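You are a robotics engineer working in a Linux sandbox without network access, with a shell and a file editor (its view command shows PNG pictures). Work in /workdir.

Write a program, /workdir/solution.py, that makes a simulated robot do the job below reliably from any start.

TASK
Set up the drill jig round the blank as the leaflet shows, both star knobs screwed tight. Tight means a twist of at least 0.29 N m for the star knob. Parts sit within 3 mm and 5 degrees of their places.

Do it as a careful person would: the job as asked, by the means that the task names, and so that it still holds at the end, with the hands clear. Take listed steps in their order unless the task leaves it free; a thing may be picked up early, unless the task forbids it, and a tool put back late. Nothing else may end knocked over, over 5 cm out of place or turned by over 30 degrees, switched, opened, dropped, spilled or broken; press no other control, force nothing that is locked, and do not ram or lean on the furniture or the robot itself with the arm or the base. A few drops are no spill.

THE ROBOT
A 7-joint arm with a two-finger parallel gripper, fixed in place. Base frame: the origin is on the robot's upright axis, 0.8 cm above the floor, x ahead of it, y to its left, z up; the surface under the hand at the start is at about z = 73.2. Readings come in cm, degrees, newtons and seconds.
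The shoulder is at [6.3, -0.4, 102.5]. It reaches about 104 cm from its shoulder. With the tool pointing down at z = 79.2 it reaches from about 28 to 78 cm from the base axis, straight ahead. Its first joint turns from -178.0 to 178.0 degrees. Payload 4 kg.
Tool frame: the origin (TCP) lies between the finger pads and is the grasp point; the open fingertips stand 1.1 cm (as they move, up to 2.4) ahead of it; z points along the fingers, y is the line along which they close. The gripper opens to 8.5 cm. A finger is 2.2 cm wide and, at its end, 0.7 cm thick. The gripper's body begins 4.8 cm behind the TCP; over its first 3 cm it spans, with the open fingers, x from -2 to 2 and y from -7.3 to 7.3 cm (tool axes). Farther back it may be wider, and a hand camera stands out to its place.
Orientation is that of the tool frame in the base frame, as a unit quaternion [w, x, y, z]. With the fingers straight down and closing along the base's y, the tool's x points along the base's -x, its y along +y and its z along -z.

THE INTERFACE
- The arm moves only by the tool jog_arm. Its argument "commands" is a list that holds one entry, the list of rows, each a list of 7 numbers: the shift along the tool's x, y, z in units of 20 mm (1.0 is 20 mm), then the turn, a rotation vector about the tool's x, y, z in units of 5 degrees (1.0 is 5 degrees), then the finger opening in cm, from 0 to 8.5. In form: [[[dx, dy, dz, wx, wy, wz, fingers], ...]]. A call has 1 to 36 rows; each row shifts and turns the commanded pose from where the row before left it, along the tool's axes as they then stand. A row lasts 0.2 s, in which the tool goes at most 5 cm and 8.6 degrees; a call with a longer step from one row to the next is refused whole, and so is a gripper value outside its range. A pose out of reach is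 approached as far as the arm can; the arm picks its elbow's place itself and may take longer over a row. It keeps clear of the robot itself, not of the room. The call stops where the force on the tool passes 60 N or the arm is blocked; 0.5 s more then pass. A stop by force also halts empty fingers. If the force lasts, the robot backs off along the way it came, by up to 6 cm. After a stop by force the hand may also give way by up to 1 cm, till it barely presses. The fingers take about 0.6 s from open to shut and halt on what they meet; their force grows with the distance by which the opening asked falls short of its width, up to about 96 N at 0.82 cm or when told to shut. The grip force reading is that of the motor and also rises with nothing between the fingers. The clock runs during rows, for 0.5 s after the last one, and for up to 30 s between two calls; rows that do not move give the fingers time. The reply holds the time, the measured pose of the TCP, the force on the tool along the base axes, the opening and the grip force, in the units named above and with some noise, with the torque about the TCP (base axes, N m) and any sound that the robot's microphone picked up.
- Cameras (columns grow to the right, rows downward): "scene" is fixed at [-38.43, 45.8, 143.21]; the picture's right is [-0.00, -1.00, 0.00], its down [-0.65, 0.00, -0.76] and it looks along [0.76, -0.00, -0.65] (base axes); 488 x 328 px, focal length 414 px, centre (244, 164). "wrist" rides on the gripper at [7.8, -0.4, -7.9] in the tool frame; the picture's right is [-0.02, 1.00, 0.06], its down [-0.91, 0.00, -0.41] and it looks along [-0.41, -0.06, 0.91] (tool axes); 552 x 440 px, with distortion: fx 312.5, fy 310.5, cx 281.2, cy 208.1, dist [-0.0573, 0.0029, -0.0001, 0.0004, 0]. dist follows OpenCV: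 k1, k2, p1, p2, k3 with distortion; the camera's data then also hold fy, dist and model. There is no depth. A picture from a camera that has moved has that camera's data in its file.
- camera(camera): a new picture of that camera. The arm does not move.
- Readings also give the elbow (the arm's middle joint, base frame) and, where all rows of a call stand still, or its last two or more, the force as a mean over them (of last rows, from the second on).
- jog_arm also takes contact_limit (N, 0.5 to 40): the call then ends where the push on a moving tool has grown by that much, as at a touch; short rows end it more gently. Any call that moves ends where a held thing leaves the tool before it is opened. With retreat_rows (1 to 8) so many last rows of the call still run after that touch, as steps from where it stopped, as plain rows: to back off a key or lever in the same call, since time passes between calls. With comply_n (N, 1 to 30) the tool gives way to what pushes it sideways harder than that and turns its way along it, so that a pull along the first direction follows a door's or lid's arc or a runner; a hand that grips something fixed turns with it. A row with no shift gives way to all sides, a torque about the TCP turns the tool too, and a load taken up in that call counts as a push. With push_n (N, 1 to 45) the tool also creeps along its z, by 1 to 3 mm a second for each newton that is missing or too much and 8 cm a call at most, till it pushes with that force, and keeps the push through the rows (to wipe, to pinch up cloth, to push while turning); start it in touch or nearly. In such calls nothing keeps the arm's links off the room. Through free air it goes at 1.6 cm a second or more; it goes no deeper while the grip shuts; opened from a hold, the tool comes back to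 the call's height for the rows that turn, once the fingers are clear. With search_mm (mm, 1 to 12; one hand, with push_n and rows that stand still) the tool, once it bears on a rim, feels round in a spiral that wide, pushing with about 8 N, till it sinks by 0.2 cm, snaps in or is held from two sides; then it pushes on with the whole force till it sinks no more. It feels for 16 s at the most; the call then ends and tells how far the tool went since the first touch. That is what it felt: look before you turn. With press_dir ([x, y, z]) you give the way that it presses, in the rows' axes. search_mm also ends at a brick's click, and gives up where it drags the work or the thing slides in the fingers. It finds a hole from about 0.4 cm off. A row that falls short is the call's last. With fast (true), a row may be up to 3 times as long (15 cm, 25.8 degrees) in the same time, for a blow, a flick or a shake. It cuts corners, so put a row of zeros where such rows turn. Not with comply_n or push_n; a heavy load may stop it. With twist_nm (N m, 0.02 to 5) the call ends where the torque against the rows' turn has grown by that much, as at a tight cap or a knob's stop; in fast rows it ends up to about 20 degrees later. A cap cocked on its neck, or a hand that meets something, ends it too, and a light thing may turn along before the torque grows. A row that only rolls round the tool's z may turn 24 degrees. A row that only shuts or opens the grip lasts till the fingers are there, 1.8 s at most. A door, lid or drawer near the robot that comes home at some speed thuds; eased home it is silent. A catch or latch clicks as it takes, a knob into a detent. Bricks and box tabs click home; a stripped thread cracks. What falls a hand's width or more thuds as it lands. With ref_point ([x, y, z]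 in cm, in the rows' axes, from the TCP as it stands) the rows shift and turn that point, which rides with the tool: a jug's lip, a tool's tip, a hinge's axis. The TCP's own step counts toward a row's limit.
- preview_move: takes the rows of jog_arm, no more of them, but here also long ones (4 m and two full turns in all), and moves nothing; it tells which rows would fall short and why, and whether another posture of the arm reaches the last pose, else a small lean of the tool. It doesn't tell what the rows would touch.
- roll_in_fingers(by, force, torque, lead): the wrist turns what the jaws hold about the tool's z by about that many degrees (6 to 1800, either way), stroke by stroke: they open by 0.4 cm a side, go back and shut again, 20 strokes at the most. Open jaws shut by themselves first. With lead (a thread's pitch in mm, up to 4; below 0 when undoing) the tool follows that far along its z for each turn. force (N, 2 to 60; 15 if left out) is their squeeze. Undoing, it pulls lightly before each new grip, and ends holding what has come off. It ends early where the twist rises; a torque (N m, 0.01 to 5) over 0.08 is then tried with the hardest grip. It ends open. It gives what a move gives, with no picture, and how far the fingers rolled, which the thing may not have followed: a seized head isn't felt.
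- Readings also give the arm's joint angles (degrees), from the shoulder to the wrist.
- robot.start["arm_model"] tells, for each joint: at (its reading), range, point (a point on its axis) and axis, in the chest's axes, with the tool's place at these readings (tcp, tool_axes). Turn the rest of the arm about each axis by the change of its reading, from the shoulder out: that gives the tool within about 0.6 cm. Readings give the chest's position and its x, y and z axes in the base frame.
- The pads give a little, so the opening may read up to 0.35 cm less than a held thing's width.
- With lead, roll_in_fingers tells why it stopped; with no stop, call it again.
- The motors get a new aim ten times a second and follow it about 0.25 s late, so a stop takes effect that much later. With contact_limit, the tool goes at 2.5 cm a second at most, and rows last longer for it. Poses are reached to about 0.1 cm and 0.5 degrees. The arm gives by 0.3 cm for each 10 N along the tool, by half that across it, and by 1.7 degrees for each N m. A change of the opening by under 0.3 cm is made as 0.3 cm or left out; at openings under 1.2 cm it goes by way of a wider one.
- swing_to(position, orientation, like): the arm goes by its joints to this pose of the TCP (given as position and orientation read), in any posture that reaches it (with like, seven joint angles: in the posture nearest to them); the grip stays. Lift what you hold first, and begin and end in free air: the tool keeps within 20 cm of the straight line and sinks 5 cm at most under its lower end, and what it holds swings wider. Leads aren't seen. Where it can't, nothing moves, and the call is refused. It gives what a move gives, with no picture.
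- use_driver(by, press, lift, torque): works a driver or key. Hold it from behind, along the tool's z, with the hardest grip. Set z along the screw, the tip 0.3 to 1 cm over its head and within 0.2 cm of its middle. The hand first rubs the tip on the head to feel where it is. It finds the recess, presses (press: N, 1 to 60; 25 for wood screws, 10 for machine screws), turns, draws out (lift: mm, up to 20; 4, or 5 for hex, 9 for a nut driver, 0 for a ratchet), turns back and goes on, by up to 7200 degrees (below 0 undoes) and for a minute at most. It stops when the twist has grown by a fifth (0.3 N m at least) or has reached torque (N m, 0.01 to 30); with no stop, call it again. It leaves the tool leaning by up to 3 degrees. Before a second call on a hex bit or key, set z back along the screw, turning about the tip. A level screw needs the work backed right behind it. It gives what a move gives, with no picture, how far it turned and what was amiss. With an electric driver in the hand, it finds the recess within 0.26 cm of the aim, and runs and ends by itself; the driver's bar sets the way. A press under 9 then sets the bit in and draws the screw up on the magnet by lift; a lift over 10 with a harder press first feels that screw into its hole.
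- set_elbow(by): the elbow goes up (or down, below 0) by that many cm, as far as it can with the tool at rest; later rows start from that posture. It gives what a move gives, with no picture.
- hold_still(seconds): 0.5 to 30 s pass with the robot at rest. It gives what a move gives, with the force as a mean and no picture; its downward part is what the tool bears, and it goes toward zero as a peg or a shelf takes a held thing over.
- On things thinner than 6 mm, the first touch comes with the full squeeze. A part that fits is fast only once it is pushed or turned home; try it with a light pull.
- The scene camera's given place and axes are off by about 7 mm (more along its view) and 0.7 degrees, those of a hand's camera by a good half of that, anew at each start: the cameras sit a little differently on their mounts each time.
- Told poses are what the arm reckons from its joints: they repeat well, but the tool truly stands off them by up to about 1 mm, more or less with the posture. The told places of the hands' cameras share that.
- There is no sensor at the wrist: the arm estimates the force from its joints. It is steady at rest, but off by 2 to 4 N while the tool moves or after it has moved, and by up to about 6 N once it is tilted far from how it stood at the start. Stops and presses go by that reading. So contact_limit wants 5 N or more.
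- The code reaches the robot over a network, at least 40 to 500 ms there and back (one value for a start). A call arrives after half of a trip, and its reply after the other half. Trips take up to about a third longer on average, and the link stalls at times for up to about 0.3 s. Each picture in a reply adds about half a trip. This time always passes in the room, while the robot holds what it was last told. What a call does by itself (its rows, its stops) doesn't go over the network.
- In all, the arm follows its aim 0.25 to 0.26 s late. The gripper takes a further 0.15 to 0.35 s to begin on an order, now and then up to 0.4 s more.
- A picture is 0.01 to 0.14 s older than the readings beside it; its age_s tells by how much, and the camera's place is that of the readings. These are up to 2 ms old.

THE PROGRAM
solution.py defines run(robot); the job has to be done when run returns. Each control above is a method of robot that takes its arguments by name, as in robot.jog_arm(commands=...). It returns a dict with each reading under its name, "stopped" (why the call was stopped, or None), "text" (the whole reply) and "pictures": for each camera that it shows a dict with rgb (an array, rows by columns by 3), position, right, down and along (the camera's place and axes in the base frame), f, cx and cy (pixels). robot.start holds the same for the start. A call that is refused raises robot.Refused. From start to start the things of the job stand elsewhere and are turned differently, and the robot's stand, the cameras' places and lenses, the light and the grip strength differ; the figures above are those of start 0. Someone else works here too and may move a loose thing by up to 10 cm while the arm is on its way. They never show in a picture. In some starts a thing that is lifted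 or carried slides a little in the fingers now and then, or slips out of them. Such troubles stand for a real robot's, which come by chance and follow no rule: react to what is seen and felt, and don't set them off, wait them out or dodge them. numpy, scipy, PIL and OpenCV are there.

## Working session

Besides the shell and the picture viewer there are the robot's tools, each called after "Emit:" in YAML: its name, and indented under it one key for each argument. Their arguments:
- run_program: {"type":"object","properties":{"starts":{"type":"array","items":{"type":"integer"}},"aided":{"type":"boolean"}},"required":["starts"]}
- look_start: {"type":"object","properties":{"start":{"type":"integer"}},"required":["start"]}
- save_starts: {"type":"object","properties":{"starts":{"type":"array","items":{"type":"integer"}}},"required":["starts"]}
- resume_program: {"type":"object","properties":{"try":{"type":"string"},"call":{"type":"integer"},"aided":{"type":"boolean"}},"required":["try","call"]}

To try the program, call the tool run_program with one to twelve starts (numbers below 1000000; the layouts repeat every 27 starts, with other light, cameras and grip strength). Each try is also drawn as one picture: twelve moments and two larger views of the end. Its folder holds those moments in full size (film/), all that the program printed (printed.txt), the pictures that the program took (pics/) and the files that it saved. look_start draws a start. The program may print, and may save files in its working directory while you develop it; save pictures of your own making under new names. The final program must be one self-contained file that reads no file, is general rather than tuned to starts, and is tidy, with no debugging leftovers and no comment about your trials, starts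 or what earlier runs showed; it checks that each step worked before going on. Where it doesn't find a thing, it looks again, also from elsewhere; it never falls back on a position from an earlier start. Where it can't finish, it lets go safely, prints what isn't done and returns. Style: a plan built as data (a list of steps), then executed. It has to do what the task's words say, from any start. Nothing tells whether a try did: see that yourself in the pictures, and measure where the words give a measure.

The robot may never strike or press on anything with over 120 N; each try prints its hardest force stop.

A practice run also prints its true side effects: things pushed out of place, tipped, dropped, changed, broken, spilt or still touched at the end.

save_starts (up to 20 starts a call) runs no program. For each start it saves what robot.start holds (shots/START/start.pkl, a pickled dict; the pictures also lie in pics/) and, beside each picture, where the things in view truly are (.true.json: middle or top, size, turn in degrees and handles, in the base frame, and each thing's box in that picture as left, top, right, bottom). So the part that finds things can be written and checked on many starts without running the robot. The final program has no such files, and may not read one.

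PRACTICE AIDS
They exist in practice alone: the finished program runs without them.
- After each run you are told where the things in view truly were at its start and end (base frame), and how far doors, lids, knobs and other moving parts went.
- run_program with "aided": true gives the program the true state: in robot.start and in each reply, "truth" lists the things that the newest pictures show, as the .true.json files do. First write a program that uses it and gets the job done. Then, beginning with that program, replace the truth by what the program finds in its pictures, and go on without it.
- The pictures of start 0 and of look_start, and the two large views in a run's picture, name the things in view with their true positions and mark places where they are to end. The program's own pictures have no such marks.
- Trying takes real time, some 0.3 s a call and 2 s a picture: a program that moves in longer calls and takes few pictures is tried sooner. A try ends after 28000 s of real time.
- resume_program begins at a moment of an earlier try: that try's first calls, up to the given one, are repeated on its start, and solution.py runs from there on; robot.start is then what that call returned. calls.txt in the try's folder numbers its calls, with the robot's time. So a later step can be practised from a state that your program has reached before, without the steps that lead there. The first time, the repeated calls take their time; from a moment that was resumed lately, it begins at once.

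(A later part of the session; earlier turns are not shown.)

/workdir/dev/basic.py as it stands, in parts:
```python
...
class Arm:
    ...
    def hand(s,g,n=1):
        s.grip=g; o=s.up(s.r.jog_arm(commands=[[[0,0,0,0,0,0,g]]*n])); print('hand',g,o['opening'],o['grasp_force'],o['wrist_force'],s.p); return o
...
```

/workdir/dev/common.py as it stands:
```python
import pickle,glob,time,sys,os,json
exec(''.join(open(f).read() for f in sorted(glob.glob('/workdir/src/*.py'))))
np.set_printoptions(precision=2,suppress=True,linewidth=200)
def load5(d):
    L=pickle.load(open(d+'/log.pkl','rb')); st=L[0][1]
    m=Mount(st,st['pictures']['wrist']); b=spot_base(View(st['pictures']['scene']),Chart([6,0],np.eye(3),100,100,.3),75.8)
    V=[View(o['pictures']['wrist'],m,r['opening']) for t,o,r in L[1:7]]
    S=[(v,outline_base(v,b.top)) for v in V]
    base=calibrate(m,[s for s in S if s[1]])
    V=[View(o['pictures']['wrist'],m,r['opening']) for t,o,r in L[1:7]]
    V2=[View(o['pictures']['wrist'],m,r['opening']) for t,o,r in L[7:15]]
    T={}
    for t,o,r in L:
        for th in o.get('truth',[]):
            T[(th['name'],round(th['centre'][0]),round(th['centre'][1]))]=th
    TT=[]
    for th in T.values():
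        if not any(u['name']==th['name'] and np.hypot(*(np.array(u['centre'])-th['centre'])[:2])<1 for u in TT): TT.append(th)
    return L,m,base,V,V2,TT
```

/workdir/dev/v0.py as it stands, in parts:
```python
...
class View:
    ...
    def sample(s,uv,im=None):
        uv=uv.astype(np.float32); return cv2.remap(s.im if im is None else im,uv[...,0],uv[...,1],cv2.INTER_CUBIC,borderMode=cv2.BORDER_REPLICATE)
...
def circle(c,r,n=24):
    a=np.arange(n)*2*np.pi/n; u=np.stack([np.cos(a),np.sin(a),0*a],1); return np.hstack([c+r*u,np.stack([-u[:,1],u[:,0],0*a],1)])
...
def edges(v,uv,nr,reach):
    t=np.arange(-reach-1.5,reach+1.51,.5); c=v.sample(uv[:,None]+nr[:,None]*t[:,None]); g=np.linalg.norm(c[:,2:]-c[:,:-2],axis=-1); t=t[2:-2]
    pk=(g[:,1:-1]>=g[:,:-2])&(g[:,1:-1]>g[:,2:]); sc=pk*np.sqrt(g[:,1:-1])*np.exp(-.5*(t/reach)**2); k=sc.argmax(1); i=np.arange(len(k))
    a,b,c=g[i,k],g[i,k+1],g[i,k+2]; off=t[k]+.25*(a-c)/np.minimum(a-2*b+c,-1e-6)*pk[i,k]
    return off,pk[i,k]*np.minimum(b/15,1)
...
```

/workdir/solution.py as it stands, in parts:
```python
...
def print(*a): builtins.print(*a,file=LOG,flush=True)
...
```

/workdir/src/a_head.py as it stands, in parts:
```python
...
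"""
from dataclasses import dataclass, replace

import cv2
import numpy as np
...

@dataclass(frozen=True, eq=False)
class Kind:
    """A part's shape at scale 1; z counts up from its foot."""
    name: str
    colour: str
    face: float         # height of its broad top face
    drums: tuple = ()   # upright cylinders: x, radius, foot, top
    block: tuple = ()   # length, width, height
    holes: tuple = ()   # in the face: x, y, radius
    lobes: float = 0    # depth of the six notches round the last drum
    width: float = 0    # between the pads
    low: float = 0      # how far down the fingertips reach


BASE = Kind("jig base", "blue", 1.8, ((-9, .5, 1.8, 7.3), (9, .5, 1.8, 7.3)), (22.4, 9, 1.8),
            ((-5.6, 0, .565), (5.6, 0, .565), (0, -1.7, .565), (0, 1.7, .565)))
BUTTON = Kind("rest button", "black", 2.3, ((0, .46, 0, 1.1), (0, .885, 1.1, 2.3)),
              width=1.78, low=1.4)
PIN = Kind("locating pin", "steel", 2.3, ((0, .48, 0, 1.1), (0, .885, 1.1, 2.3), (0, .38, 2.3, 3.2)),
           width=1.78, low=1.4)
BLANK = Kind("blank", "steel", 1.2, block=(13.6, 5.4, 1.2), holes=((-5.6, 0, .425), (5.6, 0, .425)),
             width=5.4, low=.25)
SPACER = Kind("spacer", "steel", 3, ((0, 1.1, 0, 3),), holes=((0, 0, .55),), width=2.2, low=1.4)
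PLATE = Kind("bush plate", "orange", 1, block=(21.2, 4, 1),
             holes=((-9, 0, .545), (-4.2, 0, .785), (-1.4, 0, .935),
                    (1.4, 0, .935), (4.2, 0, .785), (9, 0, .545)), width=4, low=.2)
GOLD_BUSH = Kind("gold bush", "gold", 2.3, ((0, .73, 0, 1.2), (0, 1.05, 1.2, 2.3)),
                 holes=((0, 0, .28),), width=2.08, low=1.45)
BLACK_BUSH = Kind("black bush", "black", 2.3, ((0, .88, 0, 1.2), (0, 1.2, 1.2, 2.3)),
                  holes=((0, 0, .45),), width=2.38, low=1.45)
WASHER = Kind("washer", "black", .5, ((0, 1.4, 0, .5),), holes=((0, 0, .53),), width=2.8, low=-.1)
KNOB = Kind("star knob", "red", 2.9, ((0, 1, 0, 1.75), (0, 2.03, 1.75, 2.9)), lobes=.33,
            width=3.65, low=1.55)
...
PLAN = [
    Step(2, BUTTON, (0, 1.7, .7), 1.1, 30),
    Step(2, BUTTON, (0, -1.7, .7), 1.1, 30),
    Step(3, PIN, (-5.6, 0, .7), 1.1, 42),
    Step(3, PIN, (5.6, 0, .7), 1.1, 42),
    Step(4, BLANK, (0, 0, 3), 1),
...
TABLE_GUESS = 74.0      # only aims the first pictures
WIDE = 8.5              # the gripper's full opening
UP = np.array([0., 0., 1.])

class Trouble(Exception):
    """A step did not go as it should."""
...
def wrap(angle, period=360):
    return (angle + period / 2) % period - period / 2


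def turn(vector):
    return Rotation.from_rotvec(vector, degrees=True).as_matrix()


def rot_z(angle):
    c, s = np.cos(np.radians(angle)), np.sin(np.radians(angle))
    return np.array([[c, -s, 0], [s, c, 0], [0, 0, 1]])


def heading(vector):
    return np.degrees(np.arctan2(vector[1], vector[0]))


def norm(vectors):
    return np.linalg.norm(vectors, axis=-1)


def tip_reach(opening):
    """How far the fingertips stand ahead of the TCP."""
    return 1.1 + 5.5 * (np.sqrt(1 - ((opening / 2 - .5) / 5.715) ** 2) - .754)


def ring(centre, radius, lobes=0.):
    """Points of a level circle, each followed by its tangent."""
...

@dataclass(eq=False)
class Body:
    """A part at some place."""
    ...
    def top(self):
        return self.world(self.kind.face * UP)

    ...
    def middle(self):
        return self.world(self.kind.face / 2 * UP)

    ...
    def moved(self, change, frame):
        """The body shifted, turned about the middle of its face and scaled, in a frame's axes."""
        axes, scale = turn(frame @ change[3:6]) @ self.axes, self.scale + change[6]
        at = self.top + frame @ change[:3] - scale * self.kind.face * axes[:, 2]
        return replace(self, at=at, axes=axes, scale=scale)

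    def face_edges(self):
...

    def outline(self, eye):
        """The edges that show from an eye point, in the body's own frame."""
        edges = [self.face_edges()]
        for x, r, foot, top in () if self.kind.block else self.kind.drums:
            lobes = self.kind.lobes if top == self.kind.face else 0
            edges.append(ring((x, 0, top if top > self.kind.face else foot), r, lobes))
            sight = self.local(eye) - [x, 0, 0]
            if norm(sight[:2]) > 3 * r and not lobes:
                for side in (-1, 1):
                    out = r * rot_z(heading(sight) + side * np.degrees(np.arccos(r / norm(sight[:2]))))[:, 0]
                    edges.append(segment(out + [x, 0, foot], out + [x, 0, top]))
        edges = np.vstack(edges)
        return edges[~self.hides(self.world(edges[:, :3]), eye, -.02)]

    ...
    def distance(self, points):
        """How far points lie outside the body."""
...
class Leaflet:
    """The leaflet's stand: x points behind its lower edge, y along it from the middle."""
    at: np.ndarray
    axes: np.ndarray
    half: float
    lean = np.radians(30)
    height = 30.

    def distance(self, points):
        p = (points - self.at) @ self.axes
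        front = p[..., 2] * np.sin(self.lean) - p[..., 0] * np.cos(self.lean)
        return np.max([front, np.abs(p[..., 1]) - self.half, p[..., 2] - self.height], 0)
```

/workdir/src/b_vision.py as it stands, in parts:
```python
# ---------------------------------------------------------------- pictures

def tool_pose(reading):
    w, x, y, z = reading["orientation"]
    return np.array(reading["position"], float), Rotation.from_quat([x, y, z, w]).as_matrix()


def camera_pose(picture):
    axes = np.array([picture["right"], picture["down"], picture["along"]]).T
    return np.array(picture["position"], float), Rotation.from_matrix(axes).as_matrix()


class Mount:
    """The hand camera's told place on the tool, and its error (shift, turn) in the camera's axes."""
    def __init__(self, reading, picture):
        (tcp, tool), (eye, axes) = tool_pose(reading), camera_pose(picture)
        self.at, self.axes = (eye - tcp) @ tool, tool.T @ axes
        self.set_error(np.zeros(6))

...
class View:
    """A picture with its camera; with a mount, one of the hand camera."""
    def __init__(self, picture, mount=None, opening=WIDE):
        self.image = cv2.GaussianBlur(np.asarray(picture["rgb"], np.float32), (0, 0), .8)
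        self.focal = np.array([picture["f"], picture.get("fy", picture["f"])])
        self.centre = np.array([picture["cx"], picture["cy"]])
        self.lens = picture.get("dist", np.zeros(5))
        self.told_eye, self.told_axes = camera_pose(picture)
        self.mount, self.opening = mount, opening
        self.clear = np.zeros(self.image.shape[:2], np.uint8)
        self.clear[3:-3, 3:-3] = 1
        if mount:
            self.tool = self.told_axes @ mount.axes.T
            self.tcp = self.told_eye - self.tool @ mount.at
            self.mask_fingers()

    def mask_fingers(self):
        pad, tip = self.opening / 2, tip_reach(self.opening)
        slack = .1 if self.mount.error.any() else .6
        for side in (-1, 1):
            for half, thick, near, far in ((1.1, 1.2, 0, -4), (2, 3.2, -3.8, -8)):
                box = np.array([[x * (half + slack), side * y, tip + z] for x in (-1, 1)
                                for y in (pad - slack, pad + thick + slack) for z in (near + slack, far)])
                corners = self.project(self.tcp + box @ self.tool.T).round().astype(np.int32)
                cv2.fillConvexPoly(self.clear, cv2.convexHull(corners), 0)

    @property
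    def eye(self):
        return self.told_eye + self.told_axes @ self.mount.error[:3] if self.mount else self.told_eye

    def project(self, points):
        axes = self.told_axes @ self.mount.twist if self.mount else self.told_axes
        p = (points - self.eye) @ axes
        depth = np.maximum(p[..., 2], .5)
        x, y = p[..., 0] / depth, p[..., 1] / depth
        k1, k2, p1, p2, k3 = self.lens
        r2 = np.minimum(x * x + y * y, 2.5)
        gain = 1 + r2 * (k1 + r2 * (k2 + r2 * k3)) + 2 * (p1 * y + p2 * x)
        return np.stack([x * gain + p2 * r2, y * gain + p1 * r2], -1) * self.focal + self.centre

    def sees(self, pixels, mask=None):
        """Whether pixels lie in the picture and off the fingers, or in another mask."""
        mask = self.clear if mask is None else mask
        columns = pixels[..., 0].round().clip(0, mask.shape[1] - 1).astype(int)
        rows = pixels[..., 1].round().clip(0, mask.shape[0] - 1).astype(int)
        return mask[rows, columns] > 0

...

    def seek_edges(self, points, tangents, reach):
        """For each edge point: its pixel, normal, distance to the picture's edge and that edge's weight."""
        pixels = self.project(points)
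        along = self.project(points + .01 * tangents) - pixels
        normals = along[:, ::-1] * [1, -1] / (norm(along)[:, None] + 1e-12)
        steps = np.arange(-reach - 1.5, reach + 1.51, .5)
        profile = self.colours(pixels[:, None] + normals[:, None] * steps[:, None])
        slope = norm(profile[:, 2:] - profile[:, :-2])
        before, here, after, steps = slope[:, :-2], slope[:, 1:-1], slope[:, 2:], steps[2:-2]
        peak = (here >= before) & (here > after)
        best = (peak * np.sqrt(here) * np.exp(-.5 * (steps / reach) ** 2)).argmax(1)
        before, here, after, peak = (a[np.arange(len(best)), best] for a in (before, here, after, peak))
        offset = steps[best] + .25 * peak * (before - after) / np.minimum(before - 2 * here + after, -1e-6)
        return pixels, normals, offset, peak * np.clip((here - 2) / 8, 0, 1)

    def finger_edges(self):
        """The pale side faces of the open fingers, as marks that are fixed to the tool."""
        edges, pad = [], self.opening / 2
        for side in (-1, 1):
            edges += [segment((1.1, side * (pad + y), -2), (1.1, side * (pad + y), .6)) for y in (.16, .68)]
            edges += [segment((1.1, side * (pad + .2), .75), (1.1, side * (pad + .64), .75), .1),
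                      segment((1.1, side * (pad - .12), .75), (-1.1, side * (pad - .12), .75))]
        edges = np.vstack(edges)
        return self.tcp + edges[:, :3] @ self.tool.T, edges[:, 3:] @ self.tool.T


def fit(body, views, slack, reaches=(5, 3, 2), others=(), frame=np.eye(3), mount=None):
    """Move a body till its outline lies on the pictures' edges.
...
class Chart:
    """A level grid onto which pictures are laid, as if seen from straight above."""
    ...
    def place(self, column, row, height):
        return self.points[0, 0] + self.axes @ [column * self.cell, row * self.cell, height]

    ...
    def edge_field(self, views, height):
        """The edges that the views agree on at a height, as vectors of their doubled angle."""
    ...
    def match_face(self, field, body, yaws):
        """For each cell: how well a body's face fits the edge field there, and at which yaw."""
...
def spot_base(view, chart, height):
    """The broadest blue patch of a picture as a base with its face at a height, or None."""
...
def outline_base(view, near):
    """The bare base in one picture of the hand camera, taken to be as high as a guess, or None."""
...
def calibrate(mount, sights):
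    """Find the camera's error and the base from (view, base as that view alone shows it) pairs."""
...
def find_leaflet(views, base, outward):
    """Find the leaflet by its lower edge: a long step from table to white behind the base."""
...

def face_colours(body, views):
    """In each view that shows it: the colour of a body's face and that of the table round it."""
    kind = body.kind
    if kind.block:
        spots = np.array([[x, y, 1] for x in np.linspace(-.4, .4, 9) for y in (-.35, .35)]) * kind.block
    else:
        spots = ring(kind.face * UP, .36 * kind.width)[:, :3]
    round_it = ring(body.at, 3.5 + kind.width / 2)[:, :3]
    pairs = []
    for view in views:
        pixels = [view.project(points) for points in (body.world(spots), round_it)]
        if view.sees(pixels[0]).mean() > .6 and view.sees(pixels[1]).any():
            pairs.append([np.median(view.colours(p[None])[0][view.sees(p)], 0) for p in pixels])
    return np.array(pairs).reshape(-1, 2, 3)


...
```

```bash
cd /workdir
python3 - <<'EOF'
import re
s=open('/workdir/src/b_vision.py').read()
s=s[:s.index('def face_colours')]
s=s.replace('''                corners = self.project(self.tcp + box @ self.tool.T).round().astype(np.int32)
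                cv2.fillConvexPoly(self.clear, cv2.convexHull(corners), 0)
''','''                self.mask(self.tool.world(box))
''').replace('''    def mask_fingers(self):
''','''    def mask(self, points):
        """Ignore the part of the picture that a convex thing covers."""
        cv2.fillConvexPoly(self.clear, cv2.convexHull(self.project(points).round().astype(np.int32)), 0)

    def mask_fingers(self):
''').replace('''            self.tool = self.told_axes @ mount.axes.T
            self.tcp = self.told_eye - self.tool @ mount.at
''','''            axes = self.told_axes @ mount.axes.T
            self.tool = Pose(self.told_eye - axes @ mount.at, axes)
''').replace('''        return self.tcp + edges[:, :3] @ self.tool.T, edges[:, 3:] @ self.tool.T
''','''        return self.tool.world(edges[:, :3]), edges[:, 3:] @ self.tool.axes.T
''').replace('''    return np.array(reading["position"], float), Rotation.from_quat([x, y, z, w]).as_matrix()
''','''    return Pose(np.array(reading["position"], float), Rotation.from_quat([x, y, z, w]).as_matrix())
''').replace('''        (tcp, tool), (eye, axes) = tool_pose(reading), camera_pose(picture)
        self.at, self.axes = (eye - tcp) @ tool, tool.T @ axes
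''','''        tool, (eye, axes) = tool_pose(reading), camera_pose(picture)
        self.at, self.axes = tool.local(eye), tool.axes.T @ axes
''').replace('''    def seek_edges(self''','''    def sample(self, points):
        """The colours of those points that are in sight."""
        pixels = self.project(points)
        return self.colours(pixels[None])[0][self.sees(pixels)]

    def seek_edges(self''')
s+='''def tint(colours):
    """Logarithms of red to green, of green to blue and of the brightness."""
    colours = colours.clip(0) + 8
    logs = np.log(colours)
    return np.stack([logs[..., 0] - logs[..., 1], logs[..., 1] - logs[..., 2], np.log(colours.mean(-1))], -1)


def table_tint(views, base):
    spots = np.vstack([base.world(ring(np.zeros(3), r)[:, :3] * [2, 1, 1]) for r in (7.5, 8.5)])
    return np.median(tint(np.vstack([view.sample(spots) for view in views])), 0)[:2]


def colour_miss(body, views, table):
    """How far a body's face is from its kind's colour; the table round it tells the brightness."""
    kind, tints = body.kind, []
    if kind.block:
        spots = np.array([[x, y, 1] for x in np.linspace(-.4, .4, 9) for y in (-.35, .35)]) * kind.block
    else:
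        spots = ring(kind.face * UP, .36 * kind.width)[:, :3]
    for view in views:
        face = tint(view.sample(body.world(spots)))
        ground = tint(view.sample(ring(body.at, 3 + kind.width / 2)[:, :3]))
        ground = ground[norm(ground[:, :2] - table) < .15]
        if len(face) > len(spots) / 3 and len(ground) > 12:
            tints.append(np.median(face, 0) - np.median(ground, 0) * UP)
    if not tints:
        return 1.
    seen, (low, high) = np.median(tints, 0), np.transpose(kind.tints)
    return norm(seen - seen.clip(low, high))


def candidates(chart, field, model, count, allowed=True):
    """The places where a standing part's face fits the edge field best."""
    yaws = np.arange(0, 180, 1.5) if model.kind.block else np.arange(0, 60, 10) if model.kind.lobes else [0]
    score, yaw = chart.match_face(field, model, yaws)
    peaks = np.argwhere((score == ndimage.maximum_filter(score, int(2 / chart.cell))) & (score > .3) & allowed)
    peaks = sorted(peaks, key=lambda cell: -score[tuple(cell)])[:count]
    return [replace(model, at=chart.place(column, row, model.at[2]), axes=rot_z(yaw[row, column]))
            for row, column in peaks]


def confirm(body, views, table, rise=0.):
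    """Fit a candidate in the nearest views and rate it by its outline and its colour."""
    rim = body.world(body.face_edges()[:, :3])
    views = sorted((view for view in views if view.sees(view.project(rim)).mean() > .4),
                   key=lambda view: norm(view.eye - body.at))[:3]
    spin = 3 if body.kind.block or body.kind.lobes else 0
    body = fit(body, views, [.5, .5, rise, 0, 0, spin], (4, 3, 2))
    matches = [fit(body, [view], [.15, .15], (2, 2)).match for view in views]
    return replace(body, match=np.mean(matches or 0) - .6 * colour_miss(body, views, table))


def find_parts(views, chart, base, table, wanted):
    """The standing parts of the wanted kinds; where kinds compete for a place, the best fit wins."""
    fields, found = {}, []
    for large in (True, False):
        taken = [body.distance(chart.points + body.middle[2] * UP) for body in [base, *found]]
        allowed, rated = np.min(taken, 0) > .6, []
        for kind in (kind for kind in dict.fromkeys(wanted) if bool(kind.block) == large):
            for lift in {0, kind.rest}:
                model = replace(base, kind=kind, at=base.at + lift * UP, axes=np.eye(3))
                level = kind.face + lift
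                if level not in fields:
                    fields[level] = chart.edge_field(views, model.top[2])
                rated += [confirm(body, views, table, .3 if kind.rest else 0)
                          for body in candidates(chart, fields[level], model, 3 if large else 12, allowed)]
        for body in sorted(rated, key=lambda body: -body.match):
            spare = sum(other.kind is body.kind for other in found) < wanted.count(body.kind)
            if spare and body.match > .55 and all(norm((other.at - body.at)[:2]) > 1.5 for other in found):
                found.append(body)
    return found


'''
open('/workdir/src/b_vision.py','w').write(s)
s=open('/workdir/src/a_head.py').read()
s=s.replace('''    colour: str
''','''    tints: tuple        # the ranges of its face's colour, see tint()
''').replace('''    low: float = 0      # how far down the fingertips reach

''','''    low: float = 0      # how far down the fingertips reach
    rest: float = 0     # the height of the stand that it may be kept on


BLUE = ((-2, -.2), (-2, -.1), (-2, 2))
RED = ((.6, 3), (-.4, 3), (-2, 2))
ORANGE = ((.35, .8), (.3, 3), (-.2, 2))
GOLD = ((0, .45), (.5, 4), (-.3, 2))
STEEL = ((-.15, .15), (-.15, .15), (.2, 3))
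BLACK = ((-.15, .15), (-.2, .15), (-3, -.2))
''')
for c in ('blue','black','steel','orange','gold','red'): s=s.replace(', "%s",'%c,', %s,'%c.upper())
s=s.replace("width=4, low=.2)","width=4, low=.2, rest=1.15)").replace("width=2.8, low=-.1)","width=2.8, low=-.2, rest=1.5)").replace("low=1.45","low=1.5")
s=s.replace('''@dataclass(eq=False)
class Body:''','''@dataclass
class Pose:
    """A place and attitude of the tool."""
    at: np.ndarray
    axes: np.ndarray

    def world(self, points):
        return self.at + points @ self.axes.T

    def local(self, points):
        return (points - self.at) @ self.axes

    def raised(self, height):
        return Pose(self.at + height * UP, self.axes)

    def backed(self, distance):
        return Pose(self.at - distance * self.axes[:, 2], self.axes)

    def take(self, body):
        """A body of the room in the tool's frame."""
        return replace(body, at=self.local(body.at), axes=self.axes.T @ body.axes)

    def carry(self, body):
        """A body of the tool's frame in the room."""
        return replace(body, at=self.world(body.at), axes=self.axes @ body.axes)


@dataclass(eq=False)
class Body:''')
s=s[:s.index('    lean = np.radians(30)')]+'''
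    def points(self):
        """A grid over its face, which leans back."""
        return self.at + np.array([[.5 * up, y, .87 * up] for up in np.arange(0, 35, 1.5)
                                   for y in np.linspace(-self.half, self.half, 32)]) @ self.axes.T


'''
open('/workdir/src/a_head.py','w').write(s)
EOF
cat >> dev/common.py <<'EOF'
NAME={'rest button':BUTTON,'locating pin':PIN,'aluminium blank':BLANK,'spacer':SPACER,'bush plate':PLATE,'gold drill bush':GOLD_BUSH,'black drill bush':BLACK_BUSH,'thick washer':WASHER,'star knob':KNOB,'jig base':BASE}
EOF
cat > dev/t6.py <<'EOF'
exec(open('/workdir/dev/common.py').read())
c0=confirm; ALL=[]
def confirm(*a):
    b=c0(*a); ALL.append(b); return b
for d in sorted(glob.glob('runs/005_*')):
    L,m,base,V,V2,T=load5(d); t0=time.time(); ALL.clear()
    lf=find_leaflet(V,base,heading(base.at-[6,0,0]))
    for v in V+V2: v.mask(lf.points())
    chart=Chart(lf.at-10*lf.axes[:,0],lf.axes,30,46,.12)
    F=find_parts(V2,chart,base,table_tint(V,base),[s.kind for s in PLAN])
    bad=[]; E=[]
    for f in F:
        near=min(T,key=lambda t:norm(f.at[:2]-t['centre'][:2])); dd=norm(f.at[:2]-near['centre'][:2])
        if dd>.6 or NAME[near['name']] is not f.kind: bad.append((f.kind.name,near['name'] if dd<1 else '?','%.2f'%f.match))
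        else: E.append([dd,abs(f.at[2]-near['foot_top_z'][0])])
    marg=min((f.match-max([a.match for a in ALL if a.kind is not f.kind and norm((a.at-f.at)[:2])<1.5]+[0]),f.kind.name) for f in F)
    false=max((a.match,a.kind.name) for a in ALL if all(norm((a.at-f.at)[:2])>1.5 for f in F))
    print(d[14:],len(F),'min %.2f %s'%min((f.match,f.kind.name) for f in F),'margin %.2f %s'%marg,'false %.2f %s'%false,np.max(E,0),bad,'%.1fs'%(time.time()-t0))
EOF
python3 dev/t6.py
```

```text
0 16 min 0.83 locating pin margin 0.23 washer false 0.55 blank [0.14 0.14] [('star knob', '?', '0.92')] 16.8s
1 16 min 0.72 star knob margin 0.09 washer false 0.44 bush plate [0.12 0.1 ] [] 15.6s
10 16 min 0.80 locating pin margin 0.25 washer false 0.47 bush plate [0.07 0.07] [('star knob', '?', '0.92')] 16.9s
11 16 min 0.73 rest button margin 0.22 rest button false 0.50 bush plate [0.13 0.12] [('star knob', '?', '0.82')] 16.3s
14 16 min 0.69 locating pin margin 0.17 locating pin false 0.48 blank [0.12 0.15] [('star knob', '?', '0.82')] 15.9s
15 16 min 0.84 locating pin margin 0.29 washer false 0.45 bush plate [0.11 0.11] [('star knob', '?', '0.87')] 15.8s
16 16 min 0.79 star knob margin 0.15 washer false 0.46 bush plate [0.15 0.17] [('star knob', '?', '0.90')] 14.8s
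2 16 min 0.76 locating pin margin 0.14 locating pin false 0.49 bush plate [0.19 0.07] [('star knob', '?', '0.84')] 16.0s
22 16 min 0.73 star knob margin 0.18 rest button false 0.47 bush plate [0.07 0.09] [('star knob', '?', '0.81')] 16.5s
26 16 min 0.69 locating pin margin 0.31 spacer false 0.44 bush plate [0.1  0.18] [('star knob', '?', '0.77')] 14.9s
3 16 min 0.69 black bush margin 0.16 black bush false 0.44 bush plate [0.41 0.18] [('star knob', '?', '0.80')] 15.9s
5 16 min 0.75 star knob margin 0.26 locating pin false 0.46 bush plate [0.13 0.13] [('star knob', '?', '0.75')] 16.6s
```

```bash
cd /workdir && sed -i 's/spare and body.match > .55/spare and body.match > .6/' src/b_vision.py && cat > src/c_arm.py <<'EOF'
# ---------------------------------------------------------------- the arm

def hand_axes(azimuth, tilt=0., lean=0.):
    """Fingers down, the camera toward the azimuth; tilt swings the fingers that way, lean across it."""
    return Rotation.from_euler("ZYX", [azimuth, -tilt, lean + 180], degrees=True).as_matrix()


def hand_angles(axes):
    azimuth, pitch, roll = Rotation.from_matrix(axes).as_euler("ZYX", degrees=True)
    return np.array([azimuth, -pitch, wrap(roll - 180)])


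def hand_gaps(pose, points, opening, width=None):
    """How far points are from the hand, with its fingers anywhere between an opening and a width."""
    p, pad, tip = pose.local(points), opening / 2, tip_reach(opening)
    inner = pad if width is None else width / 2
    x, y, z = np.abs(p[:, 0]), np.abs(p[:, 1]), p[:, 2]
    boxes = ((1.1, inner, pad + .8, tip), (1.1, inner, pad + 1.4, tip - .8), (1.1, inner, pad + 2.2, tip - 2.2),
             (2, inner, pad + 3.1, tip - 3.6), (2, -9, 7.3, -4.8), (4.7, -9, 7.3, -7.5))
    gaps = [np.max([x - half, near - y, y - far, z - front], 0) for half, near, far, front in boxes]
    return np.min(gaps + [norm(p - [8.3, 0, -9]) - 3.3], 0)


class Arm:
    """Moves the tool and keeps what it holds, in the tool's frame."""

    def __init__(self, robot):
        self.robot, self.held, self.fingers = robot, None, WIDE
        self.note(robot.start)
        self.mount = Mount(robot.start, robot.start["pictures"]["wrist"])
        model = robot.start["arm_model"]
        joints = np.array(model["point"])
        self.shoulder = np.array([*joints[0, :2], joints[1, 2]]) + robot.start["chest position"]
        self.span = norm(joints[3] - joints[1]) + norm(joints[5] - joints[3]) - 1.3
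        self.hand_length = norm(model["tcp"] - joints[5])

    def note(self, reading):
        self.pose, self.opening = tool_pose(reading), reading["opening"]
        self.force = np.array(reading["wrist_force"])
        if self.held and self.opening < self.held.kind.width * self.held.scale - .7:
            name, self.held = self.held.kind.name, None
            raise Trouble(f"the {name} left the fingers")
        return reading

    def bearing(self, point):
        return heading(point - self.shoulder)

    def overreach(self, pose):
        return norm(pose.backed(self.hand_length).at - self.shoulder) - self.span

    def twist(self, pose):
        """About how far the last joint is turned from the middle of its range."""
        return wrap(heading(pose.axes[:, 0]) - self.bearing(pose.at))

    def reaches(self, pose, rise):
        return max(self.overreach(pose), self.overreach(pose.raised(rise))) < 0 and abs(self.twist(pose)) < 130

    def within_reach(self, pose):
        """The pose, drawn toward the robot as far as need be."""
        while self.overreach(pose) > 0:
            pose = Pose(pose.at - .2 * rot_z(self.bearing(pose.at))[:, 0], pose.axes)
        return pose

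    def path(self, goals, stride):
        """Poses a row apart that lead through the goals."""
        def numbers(pose):
            return np.array([*pose.at, self.bearing(pose.at) + self.twist(pose), *hand_angles(pose.axes)[1:]])

        poses = [self.pose]
        for goal in goals:
            a, b = numbers(poses[-1]), numbers(goal)
            count = int(max(norm((b - a)[:3]) / stride, norm((b - a)[3:]) / 8)) + 1
            poses += [Pose(x[:3], hand_axes(*x[3:])) for x in np.linspace(a, b, count + 1)[1:]]
        return poses

    def jog(self, rows, **options):
        rows = [[*map(float, row), float(self.fingers)] for row in rows]
        return self.note(self.robot.jog_arm(commands=[rows], **options))

    def move(self, *goals, stride=4., **options):
        """Go through poses; tell whether the tool got there without a touch that was allowed for."""
        poses = self.path(goals, stride)
        rows = [[*a.local(b.at) / 2, *Rotation.from_matrix(a.axes.T @ b.axes).as_rotvec(degrees=True) / 5]
                for a, b in zip(poses, poses[1:])]
        for first in range(0, len(rows), 36):
            stopped = self.jog(rows[first:first + 36], **options)["stopped"]
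            if stopped and not options:
                raise Trouble(f"the arm {stopped}")
            if stopped:
                return False
        return True

    def settle(self, goal):
        """Go to a pose nearby as exactly as the arm can."""
        for _ in range(4):
            if norm((self.pose.at - goal.at) * [1, 1, .3]) < .03 and np.abs(self.pose.axes - goal.axes).max() < .003:
                break
            self.move(goal, stride=1.)

    def push(self, force, rows, **options):
        """Press straight down."""
        return self.jog(np.zeros((rows, 6)), push_n=force, press_dir=(-UP @ self.pose.axes).tolist(), **options)

    def grip(self, opening):
        self.fingers = min(opening, WIDE)
        self.jog(np.zeros((1, 6)))

    def release(self):
        self.held = None
        self.grip(self.opening + 1.1)

    def look(self):
        return View(self.robot.camera(camera="wrist")["pictures"]["wrist"], self.mount, self.opening)

    def viewpoint(self, target, distance, azimuth, tilt):
        """The pose whose camera has a point in the middle of its picture."""
        axes = hand_axes(azimuth, tilt)
        return Pose(target - axes @ (distance * self.mount.axes[:, 2] + self.mount.at), axes)


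EOF
cat > src/d_job.py <<'EOF'
# ---------------------------------------------------------------- the bench

class Bench:
    """Knows where things are, and moves the arm among them."""

    def __init__(self, arm):
        self.arm, self.base, self.leaflet = arm, None, None
        self.loose, self.done = [], []
        self.table = self.chart = self.clutter = self.room = None

    @property
    def level(self):
        return self.base.at[2] if self.base else TABLE_GUESS

    def seat(self, step):
        return replace(self.base, kind=step.kind, at=self.base.world(step.seat))

    def jig(self):
        return [self.base] + [self.seat(step) for step in self.done]

    def obstacles(self, near, skip=None):
        """Points on the things round a place."""
        points = np.vstack([self.leaflet.points()] + [body.rims() for body in self.jig() + self.loose if body is not skip])
        return points[norm((points - near)[:, :2]) < 22]

    def travel(self, goal):
        """Go to a pose over the top of the jig and clear of the leaflet."""
        arm = self.arm

        def route(height, back):
            lifted = [pose.raised(max(0, self.level + height - pose.at[2])) for pose in (arm.pose, goal)]
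            drawn = [Pose(pose.at - back * self.leaflet.axes[:, 0], pose.axes) for pose in lifted if back]
            return [arm.within_reach(pose) for pose in (lifted[0], *drawn, lifted[1], goal)]

        def clearance(goals):
            points = self.leaflet.points()
            gaps = [hand_gaps(pose, points, arm.opening).min() for pose in arm.path(goals, 2)]
            if arm.held:
                gaps = np.minimum(gaps, [pose.carry(arm.held).distance(points).min() for pose in arm.path(goals, 2)])
            return min(*gaps, gaps[0] - .1, gaps[-1] - .1, 2)

        routes = [route(height, back) for height in (16, 24) for back in ((0, 7, 15) if self.leaflet else (0,))]
        arm.move(*(max(routes, key=clearance) if self.leaflet else routes[0]))

    def view_from(self, target, distance, azimuth, tilt):
        self.travel(self.arm.viewpoint(target, distance, azimuth, tilt))
        return self.arm.look()

    def sight_base(self):
        """A first view of the base: where the scene camera shows it, or else anywhere round the hand."""
        arm, height = self.arm, TABLE_GUESS + BASE.face
        scene = View(arm.robot.camera(camera="scene")["pictures"]["scene"])
        spotted = spot_base(scene, Chart(arm.shoulder, np.eye(3), 100, 100, .3), height)
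        sweep = [arm.shoulder * [1, 1, 0] + rot_z(arm.bearing(arm.pose.at) + angle) @ [56, 0, height]
                 for angle in (0, 25, -25, 50, -50)]
        for place in ([spotted.top] if spotted else []) + sweep:
            view = self.view_from(place, 38, arm.bearing(place), 20)
            base = outline_base(view, place)
            if base:
                return view, base
        raise Trouble("the jig base was not found")

    def find_jig(self):
        """Find the base, calibrate the hand camera on it and find the leaflet."""
        arm, sights = self.arm, [self.sight_base()]
        outward = arm.bearing(sights[0][1].at)
        for side, tilt in ((0, 24), (-110, 0), (-50, 0), (50, 0), (110, 0)):
            top = sights[0][1].top
            view = self.view_from(top - 2 * rot_z(outward + side)[:, 0], 24, outward + side, tilt)
            sights.append((view, outline_base(view, top)))
        views, sights = [view for view, _ in sights], [sight for sight in sights if sight[1]]
        base = calibrate(arm.mount, sights)
        if len(sights) < 4 or base.match < .8:
            raise Trouble("the views of the jig base do not agree")
        self.base, self.table, self.leaflet = base, table_tint(views, base), find_leaflet(views, base, outward)
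        if not self.leaflet:
            raise Trouble("the leaflet was not found")

    def survey(self):
        """Look the whole table over for the parts that are still needed, other things and free room."""
        leaflet, views = self.leaflet, []
        self.arm.fingers = WIDE
        for depth, side, tilt in ((-9, 9, 30), (-8, 27, 32), (-27, 24, 24), (-27, 8, 24),
                                  (-27, -8, 24), (-27, -24, 24), (-8, -27, 32), (-9, -9, 30)):
            views.append(self.view_from(leaflet.at + leaflet.axes @ [depth, side, 31], 0, heading(leaflet.axes[:, 0]), tilt))
            views[-1].mask(leaflet.points())
        self.chart = Chart(leaflet.at - 10 * leaflet.axes[:, 0], leaflet.axes, 30, 46, .12)
        wanted = [step.kind for step in PLAN if step not in self.done]
        self.loose = find_parts(views, self.chart, self.base, self.table, wanted)
        self.clutter, self.room = find_room(views, self.chart, [self.base] + self.loose, self.table)

    def refind(self, part, view):
        """A loose part as a close view shows it, or None if it is no longer there."""
        view.mask(self.leaflet.points())
        size = 3 + norm(part.face_edges()[:, :2]).max() * part.scale
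        chart = Chart(part.at, np.eye(3), size, size, .08)
        near = norm((chart.points - part.at)[..., :2]) < 1.5
        found = [confirm(body, [view], self.table)
                 for body in [part] + candidates(chart, chart.edge_field([view, view], part.top[2]), part, 2, near)]
        best = max(found, key=lambda body: body.match)
        return best if best.match > .5 else None

    def track_jig(self, view):
        """Bring the base up to date with a close view."""
        others = self.jig()[1:] + ([view.tool.carry(self.arm.held)] if self.arm.held else [])
        base = fit(self.base, [view], [.5, .5, .05, 0, 0, 2], (10, 6, 3, 2), others)
        if base.match < .55:
            raise Trouble("the jig is not where it was")
        self.base = replace(base, at=np.array([*base.at[:2], self.level]))
        return base


# ---------------------------------------------------------------- the work

class Fitter:
    """Carries out the steps of the plan."""

    def __init__(self, robot):
        self.arm = Arm(robot)
        self.bench = Bench(self.arm)

    def grip_pose(self, part, azimuth, tilt=0, lean=0, slide=0):
        """The tool's pose round a standing part; the azimuth counts from the part's own."""
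        kind, axes = part.kind, hand_axes(part.yaw + azimuth, tilt, lean)
        width = kind.width * part.scale
        tip = np.array([-min(tilt, 15) / 30, 0, tip_reach(width)])
        spot = part.world(kind.low * UP) - slide * rot_z(part.yaw + azimuth)[:, 0]
        pose = Pose(spot - axes @ tip, axes)
        corners = np.array([[x, y * (width / 2 + .7), tip[2]] for x in (-1.1, 1.1) for y in (-1, 1)])
        return pose.raised(max(0, self.bench.level + .12 - pose.world(corners)[:, 2].min()))

    def grips(self, part):
        """The ways to take a part, best first: for each slant of the hand, its best azimuth."""
        kind, arm, ways = part.kind, self.arm, {}
        points, opening = self.bench.obstacles(part.at, part), part.opening
        clutter = self.bench.clutter[norm(self.bench.clutter - part.at) < 12]
        for way in product(range(0, 360, 180 if kind.block else 60 if kind.lobes else 15), range(0, 41, 4),
                           (0, -4, 4) if kind.block else (0,), (0, 3) if kind.block else (0,)):
            pose = self.grip_pose(part, *way)
            gap = hand_gaps(pose, points, opening, kind.width * part.scale).min(initial=9) if arm.reaches(pose, 3) else -9
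            if gap > -.3:
                cost = (way[1] + 4 * abs(way[2]) + 3 * way[3] + abs(arm.twist(pose)) / 30 + 25 * max(0, .9 - gap) ** 2
                        + 2 * np.sqrt(np.sum(hand_gaps(pose, clutter, opening) < .3)))
                ways[way[1:]] = min(ways.get(way[1:], (np.inf,)), (cost, way))
        return sorted(ways.values())

    def placing(self, held, target, rise):
        """The best pose of the tool that puts what it holds in a target's place, or None."""
        arm, options = self.arm, []
        points = self.bench.obstacles(target.at)
        points = points[points[:, 2] > target.world(target.kind.low * UP)[2] + .3]
        for spin in range(0, 360, 180 if held.kind.block else 15):
            axes = rot_z(target.yaw + spin) @ held.axes.T
            if not held.kind.block:
                axes = rot_z(target.yaw + spin - heading(axes[:, 0])) @ axes
            pose = Pose(target.at - axes @ held.at, axes)
            width = held.kind.width * held.scale
            gap = min(hand_gaps(pose.raised(z), points, width + 1.1, width).min(initial=9) for z in (0, 1, 2))
            if gap > .15 and arm.reaches(pose, rise):
                options.append((abs(arm.twist(pose)) / 30 + 25 * max(0, .9 - gap) ** 2, spin, pose))
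        return min(options)[2] if options else None

    def fits_in(self, held, step):
        """Whether a part held this way can go straight to its seat."""
        slant = np.degrees(np.arccos(min(1, -held.axes[2, 2])))
        most = 6 if step.screw else 34 if held.kind.block else 18
        return slant < most and self.placing(held, self.bench.seat(step), step.entry + 1) is not None

    def pick(self, part, step):
        """Take a loose part; tell whether it can go to its seat in this grip."""
        arm, bench = self.arm, self.bench
        ways = [(cost + (0 if direct else 20), way, direct) for cost, way in self.grips(part)
                for direct in [self.fits_in(self.grip_pose(part, *way).take(part), step)]]
        if not ways:
            raise Trouble(f"the {part.kind.name} cannot be reached")
        _, (azimuth, *slant), direct = min(ways)
        arm.fingers = WIDE if part.kind.block else part.opening + 1
        bench.travel(self.grip_pose(part, azimuth, *slant).raised(4.5))
        seen = bench.refind(part, arm.look())
        bench.loose.remove(part)
        if not seen:
            raise Trouble(f"the {part.kind.name} is not where it was")
        period = 180 if part.kind.block else 60 if part.kind.lobes else 1e-3
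        seen = replace(seen, axes=rot_z(part.yaw + wrap(seen.yaw - part.yaw, period)))
        pose = self.grip_pose(seen, azimuth, *slant)
        arm.fingers = seen.opening
        arm.move(pose.raised(2.2), stride=1.5)
        if not arm.move(pose, stride=.4, contact_limit=12) and arm.pose.at[2] > pose.at[2] + .3:
            raise Trouble(f"the fingers met something on their way to the {part.kind.name}")
        self.close_on(seen)
        arm.move(arm.pose.raised(2.5), stride=.8)
        return direct

    def close_on(self, part):
        """Shut the fingers, which centre the part and square it to the pads."""
        arm = self.arm
        arm.grip(0)
        if not -.5 < arm.opening - part.kind.width * part.scale < .45:
            raise Trouble(f"the fingers missed the {part.kind.name}")
        held = arm.pose.take(part)
        across = held.axes[:, 1] if part.kind.block else np.cross(held.axes[:, 2], [1, 0, 0])
        square = np.degrees(np.cross(across * np.sign(across[1]) / norm(across), [0, 1, 0]))
        arm.held = held.moved(np.array([0, -held.top[1], 0, *square, 0]), np.eye(3))

    def set_down(self):
        """Stand the held part on a free spot of the table that the upright hand can reach."""
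        arm, bench, held = self.arm, self.bench, self.arm.held
        size = norm(held.face_edges()[:, :2]).max() * held.scale
        spots, room = bench.room[:, :3], bench.room[:, 3]
        for body in [bench.base] + bench.loose:
            room = np.minimum(room, body.distance(spots * [1, 1, 0] + body.middle[2] * UP))
        cost = norm(spots - arm.pose.at) - 20 * np.minimum(room - size, 3.5)
        good = (room > size + .5) & (np.abs(norm((spots - arm.shoulder)[:, :2]) - 54) < 15)
        for spot in spots[good][np.argsort(cost[good])][:40]:
            pose = self.placing(held, replace(held, at=spot, axes=rot_z(arm.bearing(spot))), 3)
            if pose:
                break
        else:
            raise Trouble(f"there is no free spot for the {held.kind.name}")
        bench.travel(pose.raised(3))
        self.see_held(arm.look())
        pose = self.aligned(replace(arm.pose.carry(arm.held), at=spot))
        arm.move(pose.raised(.6), stride=1)
        arm.move(pose.raised(-.2), stride=.1, contact_limit=7)
        part = arm.pose.carry(arm.held)
        bench.loose.append(replace(part, at=np.array([*part.at[:2], bench.level]), axes=rot_z(part.yaw)))
        arm.release()
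        arm.move(arm.pose.raised(4), stride=1.5)

    def see_held(self, view):
        """Find how the part sits in the fingers."""
        held = view.tool.carry(self.arm.held)
        slack = [.5, .06, .12, .3, 2.5, .7 if held.kind.block or held.kind.lobes else 0]
        tries = [fit(held.moved(np.array([x, 0, z, 0, 0, 0, 0]), view.tool.axes), [view], slack, (8, 5, 3, 2),
                     frame=view.tool.axes) for x, z in ((0, 0), (.4, 0), (-.4, 0), (0, .4))]
        best = max(tries, key=lambda body: body.match + .05 * (body is tries[0]))
        if best.match > .4:
            self.arm.held = view.tool.take(best)

    def aligned(self, target):
        """The nearest pose of the tool with the held part upright in a target's place."""
        held = self.arm.pose.carry(self.arm.held)
        lean = np.degrees(np.cross(held.axes[:, 2], UP))
        change = turn(lean * (norm(lean) > (0 if held.kind.block else 2.5)))
        if held.kind.block:
            change = rot_z(wrap(target.yaw - held.yaw, 180)) @ change
        return Pose(target.at + change @ (self.arm.pose.at - held.at), change @ self.arm.pose.axes)

    def insert(self, step):
        """Bring the held part over its seat, feel it in and push it home."""
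        arm, bench = self.arm, self.bench
        entry = step.entry * bench.base.scale
        pose = self.placing(arm.held, bench.seat(step), entry)
        if not pose:
            raise Trouble(f"the {step.kind.name} cannot be put in as it is held")
        bench.travel(pose.raised(entry + 1.2))
        for attempt in range(4):
            view = arm.look()
            self.see_held(view)
            bench.track_jig(view)
            goal = self.aligned(bench.seat(step))
            arm.settle(goal.raised(entry + .5))
            arm.move(goal.raised(max(entry - 1.2, 0)), stride=.12, contact_limit=8)
            if step.screw:
                return
            if arm.pose.at[2] - goal.at[2] > entry - .45:
                arm.push(10, 4, search_mm=3 + attempt)
            if arm.pose.at[2] - goal.at[2] < entry - .3:
                arm.push(step.push, 8 + int(2 * entry))
                if arm.pose.at[2] - goal.at[2] < .5:
                    return
            arm.move(arm.pose.raised(goal.at[2] + entry + 1.2 - arm.pose.at[2]), stride=.6)
        raise Trouble(f"the {step.kind.name} does not go in")

    def withdraw(self, step):
        """Let go and rise till the hand is over the part."""
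        self.arm.release()
        self.arm.move(self.arm.within_reach(self.arm.pose.raised(max(step.entry, 2) + 2)), stride=1.5)

    def proud(self, step):
        """How high a part stands over its seat, as seen from where the hand is; None if it is not there."""
        view = self.arm.look()
        self.bench.track_jig(view)
        seat = self.bench.seat(step)
        tries = [fit(replace(seat, at=seat.at + height * UP, axes=rot_z(seat.yaw + spin)), [view],
                     [.04, .04, .4, 0, 0, 10 if seat.kind.lobes else .3], (6, 4, 2), self.bench.jig())
                 for height in np.arange(0, min(step.entry, 2) + .1, .3)
                 for spin in range(0, 60 if seat.kind.lobes else 1, 15)]
        best = max(tries, key=lambda body: body.match)
        return best.at[2] - seat.at[2] if best.match > .5 and norm((best.at - seat.at)[:2]) < .3 else None

    def press(self, step):
        """Press a part that stands proud home with the fingertips."""
        arm, seat = self.arm, self.bench.seat(step)
        arm.grip(1.4 * seat.scale if step.kind in (SPACER, WASHER) else 0)
        tips = np.array([*seat.at[:2], seat.rims()[:, 2].max()])
        pose = Pose(tips + tip_reach(arm.opening) * UP, hand_axes(hand_angles(arm.pose.axes)[0]))
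        arm.move(pose.raised(step.entry + 1), stride=1.5)
        arm.move(pose, stride=.3, contact_limit=8)
        arm.push(45, 10)
        arm.move(pose.raised(step.entry + 2), stride=1.5)
        arm.grip(seat.opening)

    def tighten(self, step):
        """Screw the knob that stands on its stud down till it is tight."""
        arm = self.arm
        arm.push(8, 4)
        arm.held = None
        for _ in range(6):
            reading = arm.note(arm.robot.roll_in_fingers(by=1080, force=20, torque=TIGHT, lead=PITCH))
            arm.fingers = arm.opening
            if "twist" in reading["text"]:
                return
        raise Trouble("the star knob does not get tight")

    def fetch(self, step):
        """Take the nearest part for a step, in a grip that lets it go to its seat."""
        bench = self.bench
        for _ in range(3):
            parts = [body for body in bench.loose if body.kind is step.kind]
            if not parts:
                raise Trouble(f"no {step.kind.name} is in sight")
            if self.pick(min(parts, key=lambda body: norm(body.at - self.arm.pose.at)), step):
                return
            self.set_down()
        raise Trouble(f"no grip suits the {step.kind.name}")

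    def attempt(self, step):
        self.fetch(step)
        self.insert(step)
        if step.screw:
            self.tighten(step)
        self.withdraw(step)
        for _ in range(3):
            height = self.proud(step)
            if height is None:
                raise Trouble(f"the {step.kind.name} is not in its seat")
            if height < .18:
                return
            if not step.screw:
                self.press(step)
        raise Trouble(f"the {step.kind.name} stands {height:.1f} cm proud")

    def let_go(self):
        """Put down whatever is held and lift the open hand clear."""
        arm = self.arm
        if arm.held:
            self.set_down()
        arm.release()
        arm.move(arm.within_reach(arm.pose.raised(max(0, self.bench.level + 18 - arm.pose.at[2]))))

    def carry_out(self, step):
        for _ in range(4):
            try:
                self.attempt(step)
                self.bench.done.append(step)
                return
            except Trouble as trouble:
                print(f"Step {step.panel}: {trouble}; looking again.")
                self.let_go()
                self.bench.survey()
        raise Trouble(f"the {step.kind.name} could not be fitted")


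def run(robot):
    fitter = Fitter(robot)
    try:
        fitter.bench.find_jig()
        fitter.bench.survey()
        for step in PLAN:
            fitter.carry_out(step)
        print("The jig is set up and both knobs are tight.")
    except (Trouble, robot.Refused) as trouble:
        left = [step.kind.name for step in PLAN if step not in fitter.bench.done]
        print(f"Stopped: {trouble}. Not done: {', '.join(left)}.")
    fitter.let_go()
EOF
python3 - <<'EOF'
s=open('/workdir/src/a_head.py').read()
s=s.replace("from dataclasses import dataclass, replace\n","from dataclasses import dataclass, replace\nfrom itertools import product\n")
s=s.replace("UP = np.array","TIGHT = .45             # N m; the task asks for 0.29\nPITCH = 1.5             # of the studs' thread, mm\nUP = np.array")
s=s.replace('''    def world(self, points):
        return self.at + self.scale''','''    @property
    def opening(self):
        """The opening of the fingers that go round it."""
        return (self.kind.width + self.kind.lobes) * self.scale + 1.3

    def world(self, points):
        return self.at + self.scale''')
s=s.replace('''    def outline(self, eye):''','''    def rims(self):
        """Points on the upper edges, in the room."""
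        tops = [ring((x, 0, top), r) for x, r, _, top in self.kind.drums if top > self.kind.face]
        return self.world(np.vstack([self.face_edges(), *tops])[:, :3])

    def outline(self, eye):''')
open('/workdir/src/a_head.py','w').write(s)
s=open('/workdir/src/b_vision.py').read()
s+='''def find_room(views, chart, bodies, table):
    """Points on the edges of unknown things, and spots of bare table, each with the room round it."""
    level, clutter = bodies[0].at[2], []
    known = np.min([body.distance(chart.points + body.middle[2] * UP) for body in bodies], 0) < 1.2
    for height in (1.2, 2.4, 3.6):
        edges = np.hypot(*chart.edge_field(views, level + height)) > .6
        clutter.append(chart.points[::2, ::2][(edges & ~known)[::2, ::2]] + (level + height) * UP)
    votes = sum(seen * np.sign(.15 - norm(tint(image)[..., :2] - table))
                for image, seen in (chart.lay(view, level) for view in views))
    bare = (votes > 0) & (np.hypot(*chart.edge_field(views, level + .6)) < .25)
    room = ndimage.distance_transform_edt(ndimage.binary_closing(bare)) * chart.cell
    spots = np.dstack([chart.points + level * UP, room])[::8, ::8]
    return np.vstack(clutter), spots[spots[..., 3] > 1]


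'''
open('/workdir/src/b_vision.py','w').write(s)
EOF
cat > dev/t12.py <<'EOF'
exec(open('/workdir/dev/common.py').read())
ims=[]
for i in (0,1,22,26,15,3):
    d='runs/005_start%d'%i
    L,m,base,V,V2,T=load5(d); t0=time.time()
    lf=find_leaflet(V,base,heading(base.at-[6,0,0]))
    for v in V+V2: v.mask(lf.points())
    chart=Chart(lf.at-10*lf.axes[:,0],lf.axes,30,46,.12); tt=table_tint(V,base)
    F=find_parts(V2,chart,base,tt,[s.kind for s in PLAN]); t0=time.time()
    cl,room=find_room(V2,chart,[base]+F,tt); print(time.time()-t0,len(cl),len(room))
    lay=[chart.lay(v,base.at[2]+1) for v in V2]; im=(sum(a*b[...,None] for a,b in lay)/np.maximum(sum(b*1 for a,b in lay),1)[...,None]).clip(0,255).astype(np.uint8)[...,::-1].copy()
    c=lambda p:tuple((((p-chart.points[0,0])@chart.axes)[:2]/chart.cell).round().astype(int).tolist())
    for p in cl: cv2.circle(im,c(p),1,(255,0,0) if p[2]-base.at[2]<2 else (255,0,255) if p[2]-base.at[2]<3 else (0,0,255),-1)
    for p in room:
        if p[3]>2.5: cv2.circle(im,c(p[:3]),2,(0,255,0) if p[3]>4 else (0,120,0),-1)
    ims.append(im)
cv2.imwrite('/tmp/a.png',np.vstack([np.hstack(ims[:3]),np.hstack(ims[3:])]))
EOF
python3 dev/t12.py
```

```text
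2.5959060192108154 5313 857
2.2279393672943115 6545 601
2.003971576690674 4951 908
2.0267703533172607 4682 961
2.1694443225860596 6581 967
2.0867819786071777 5300 783
```

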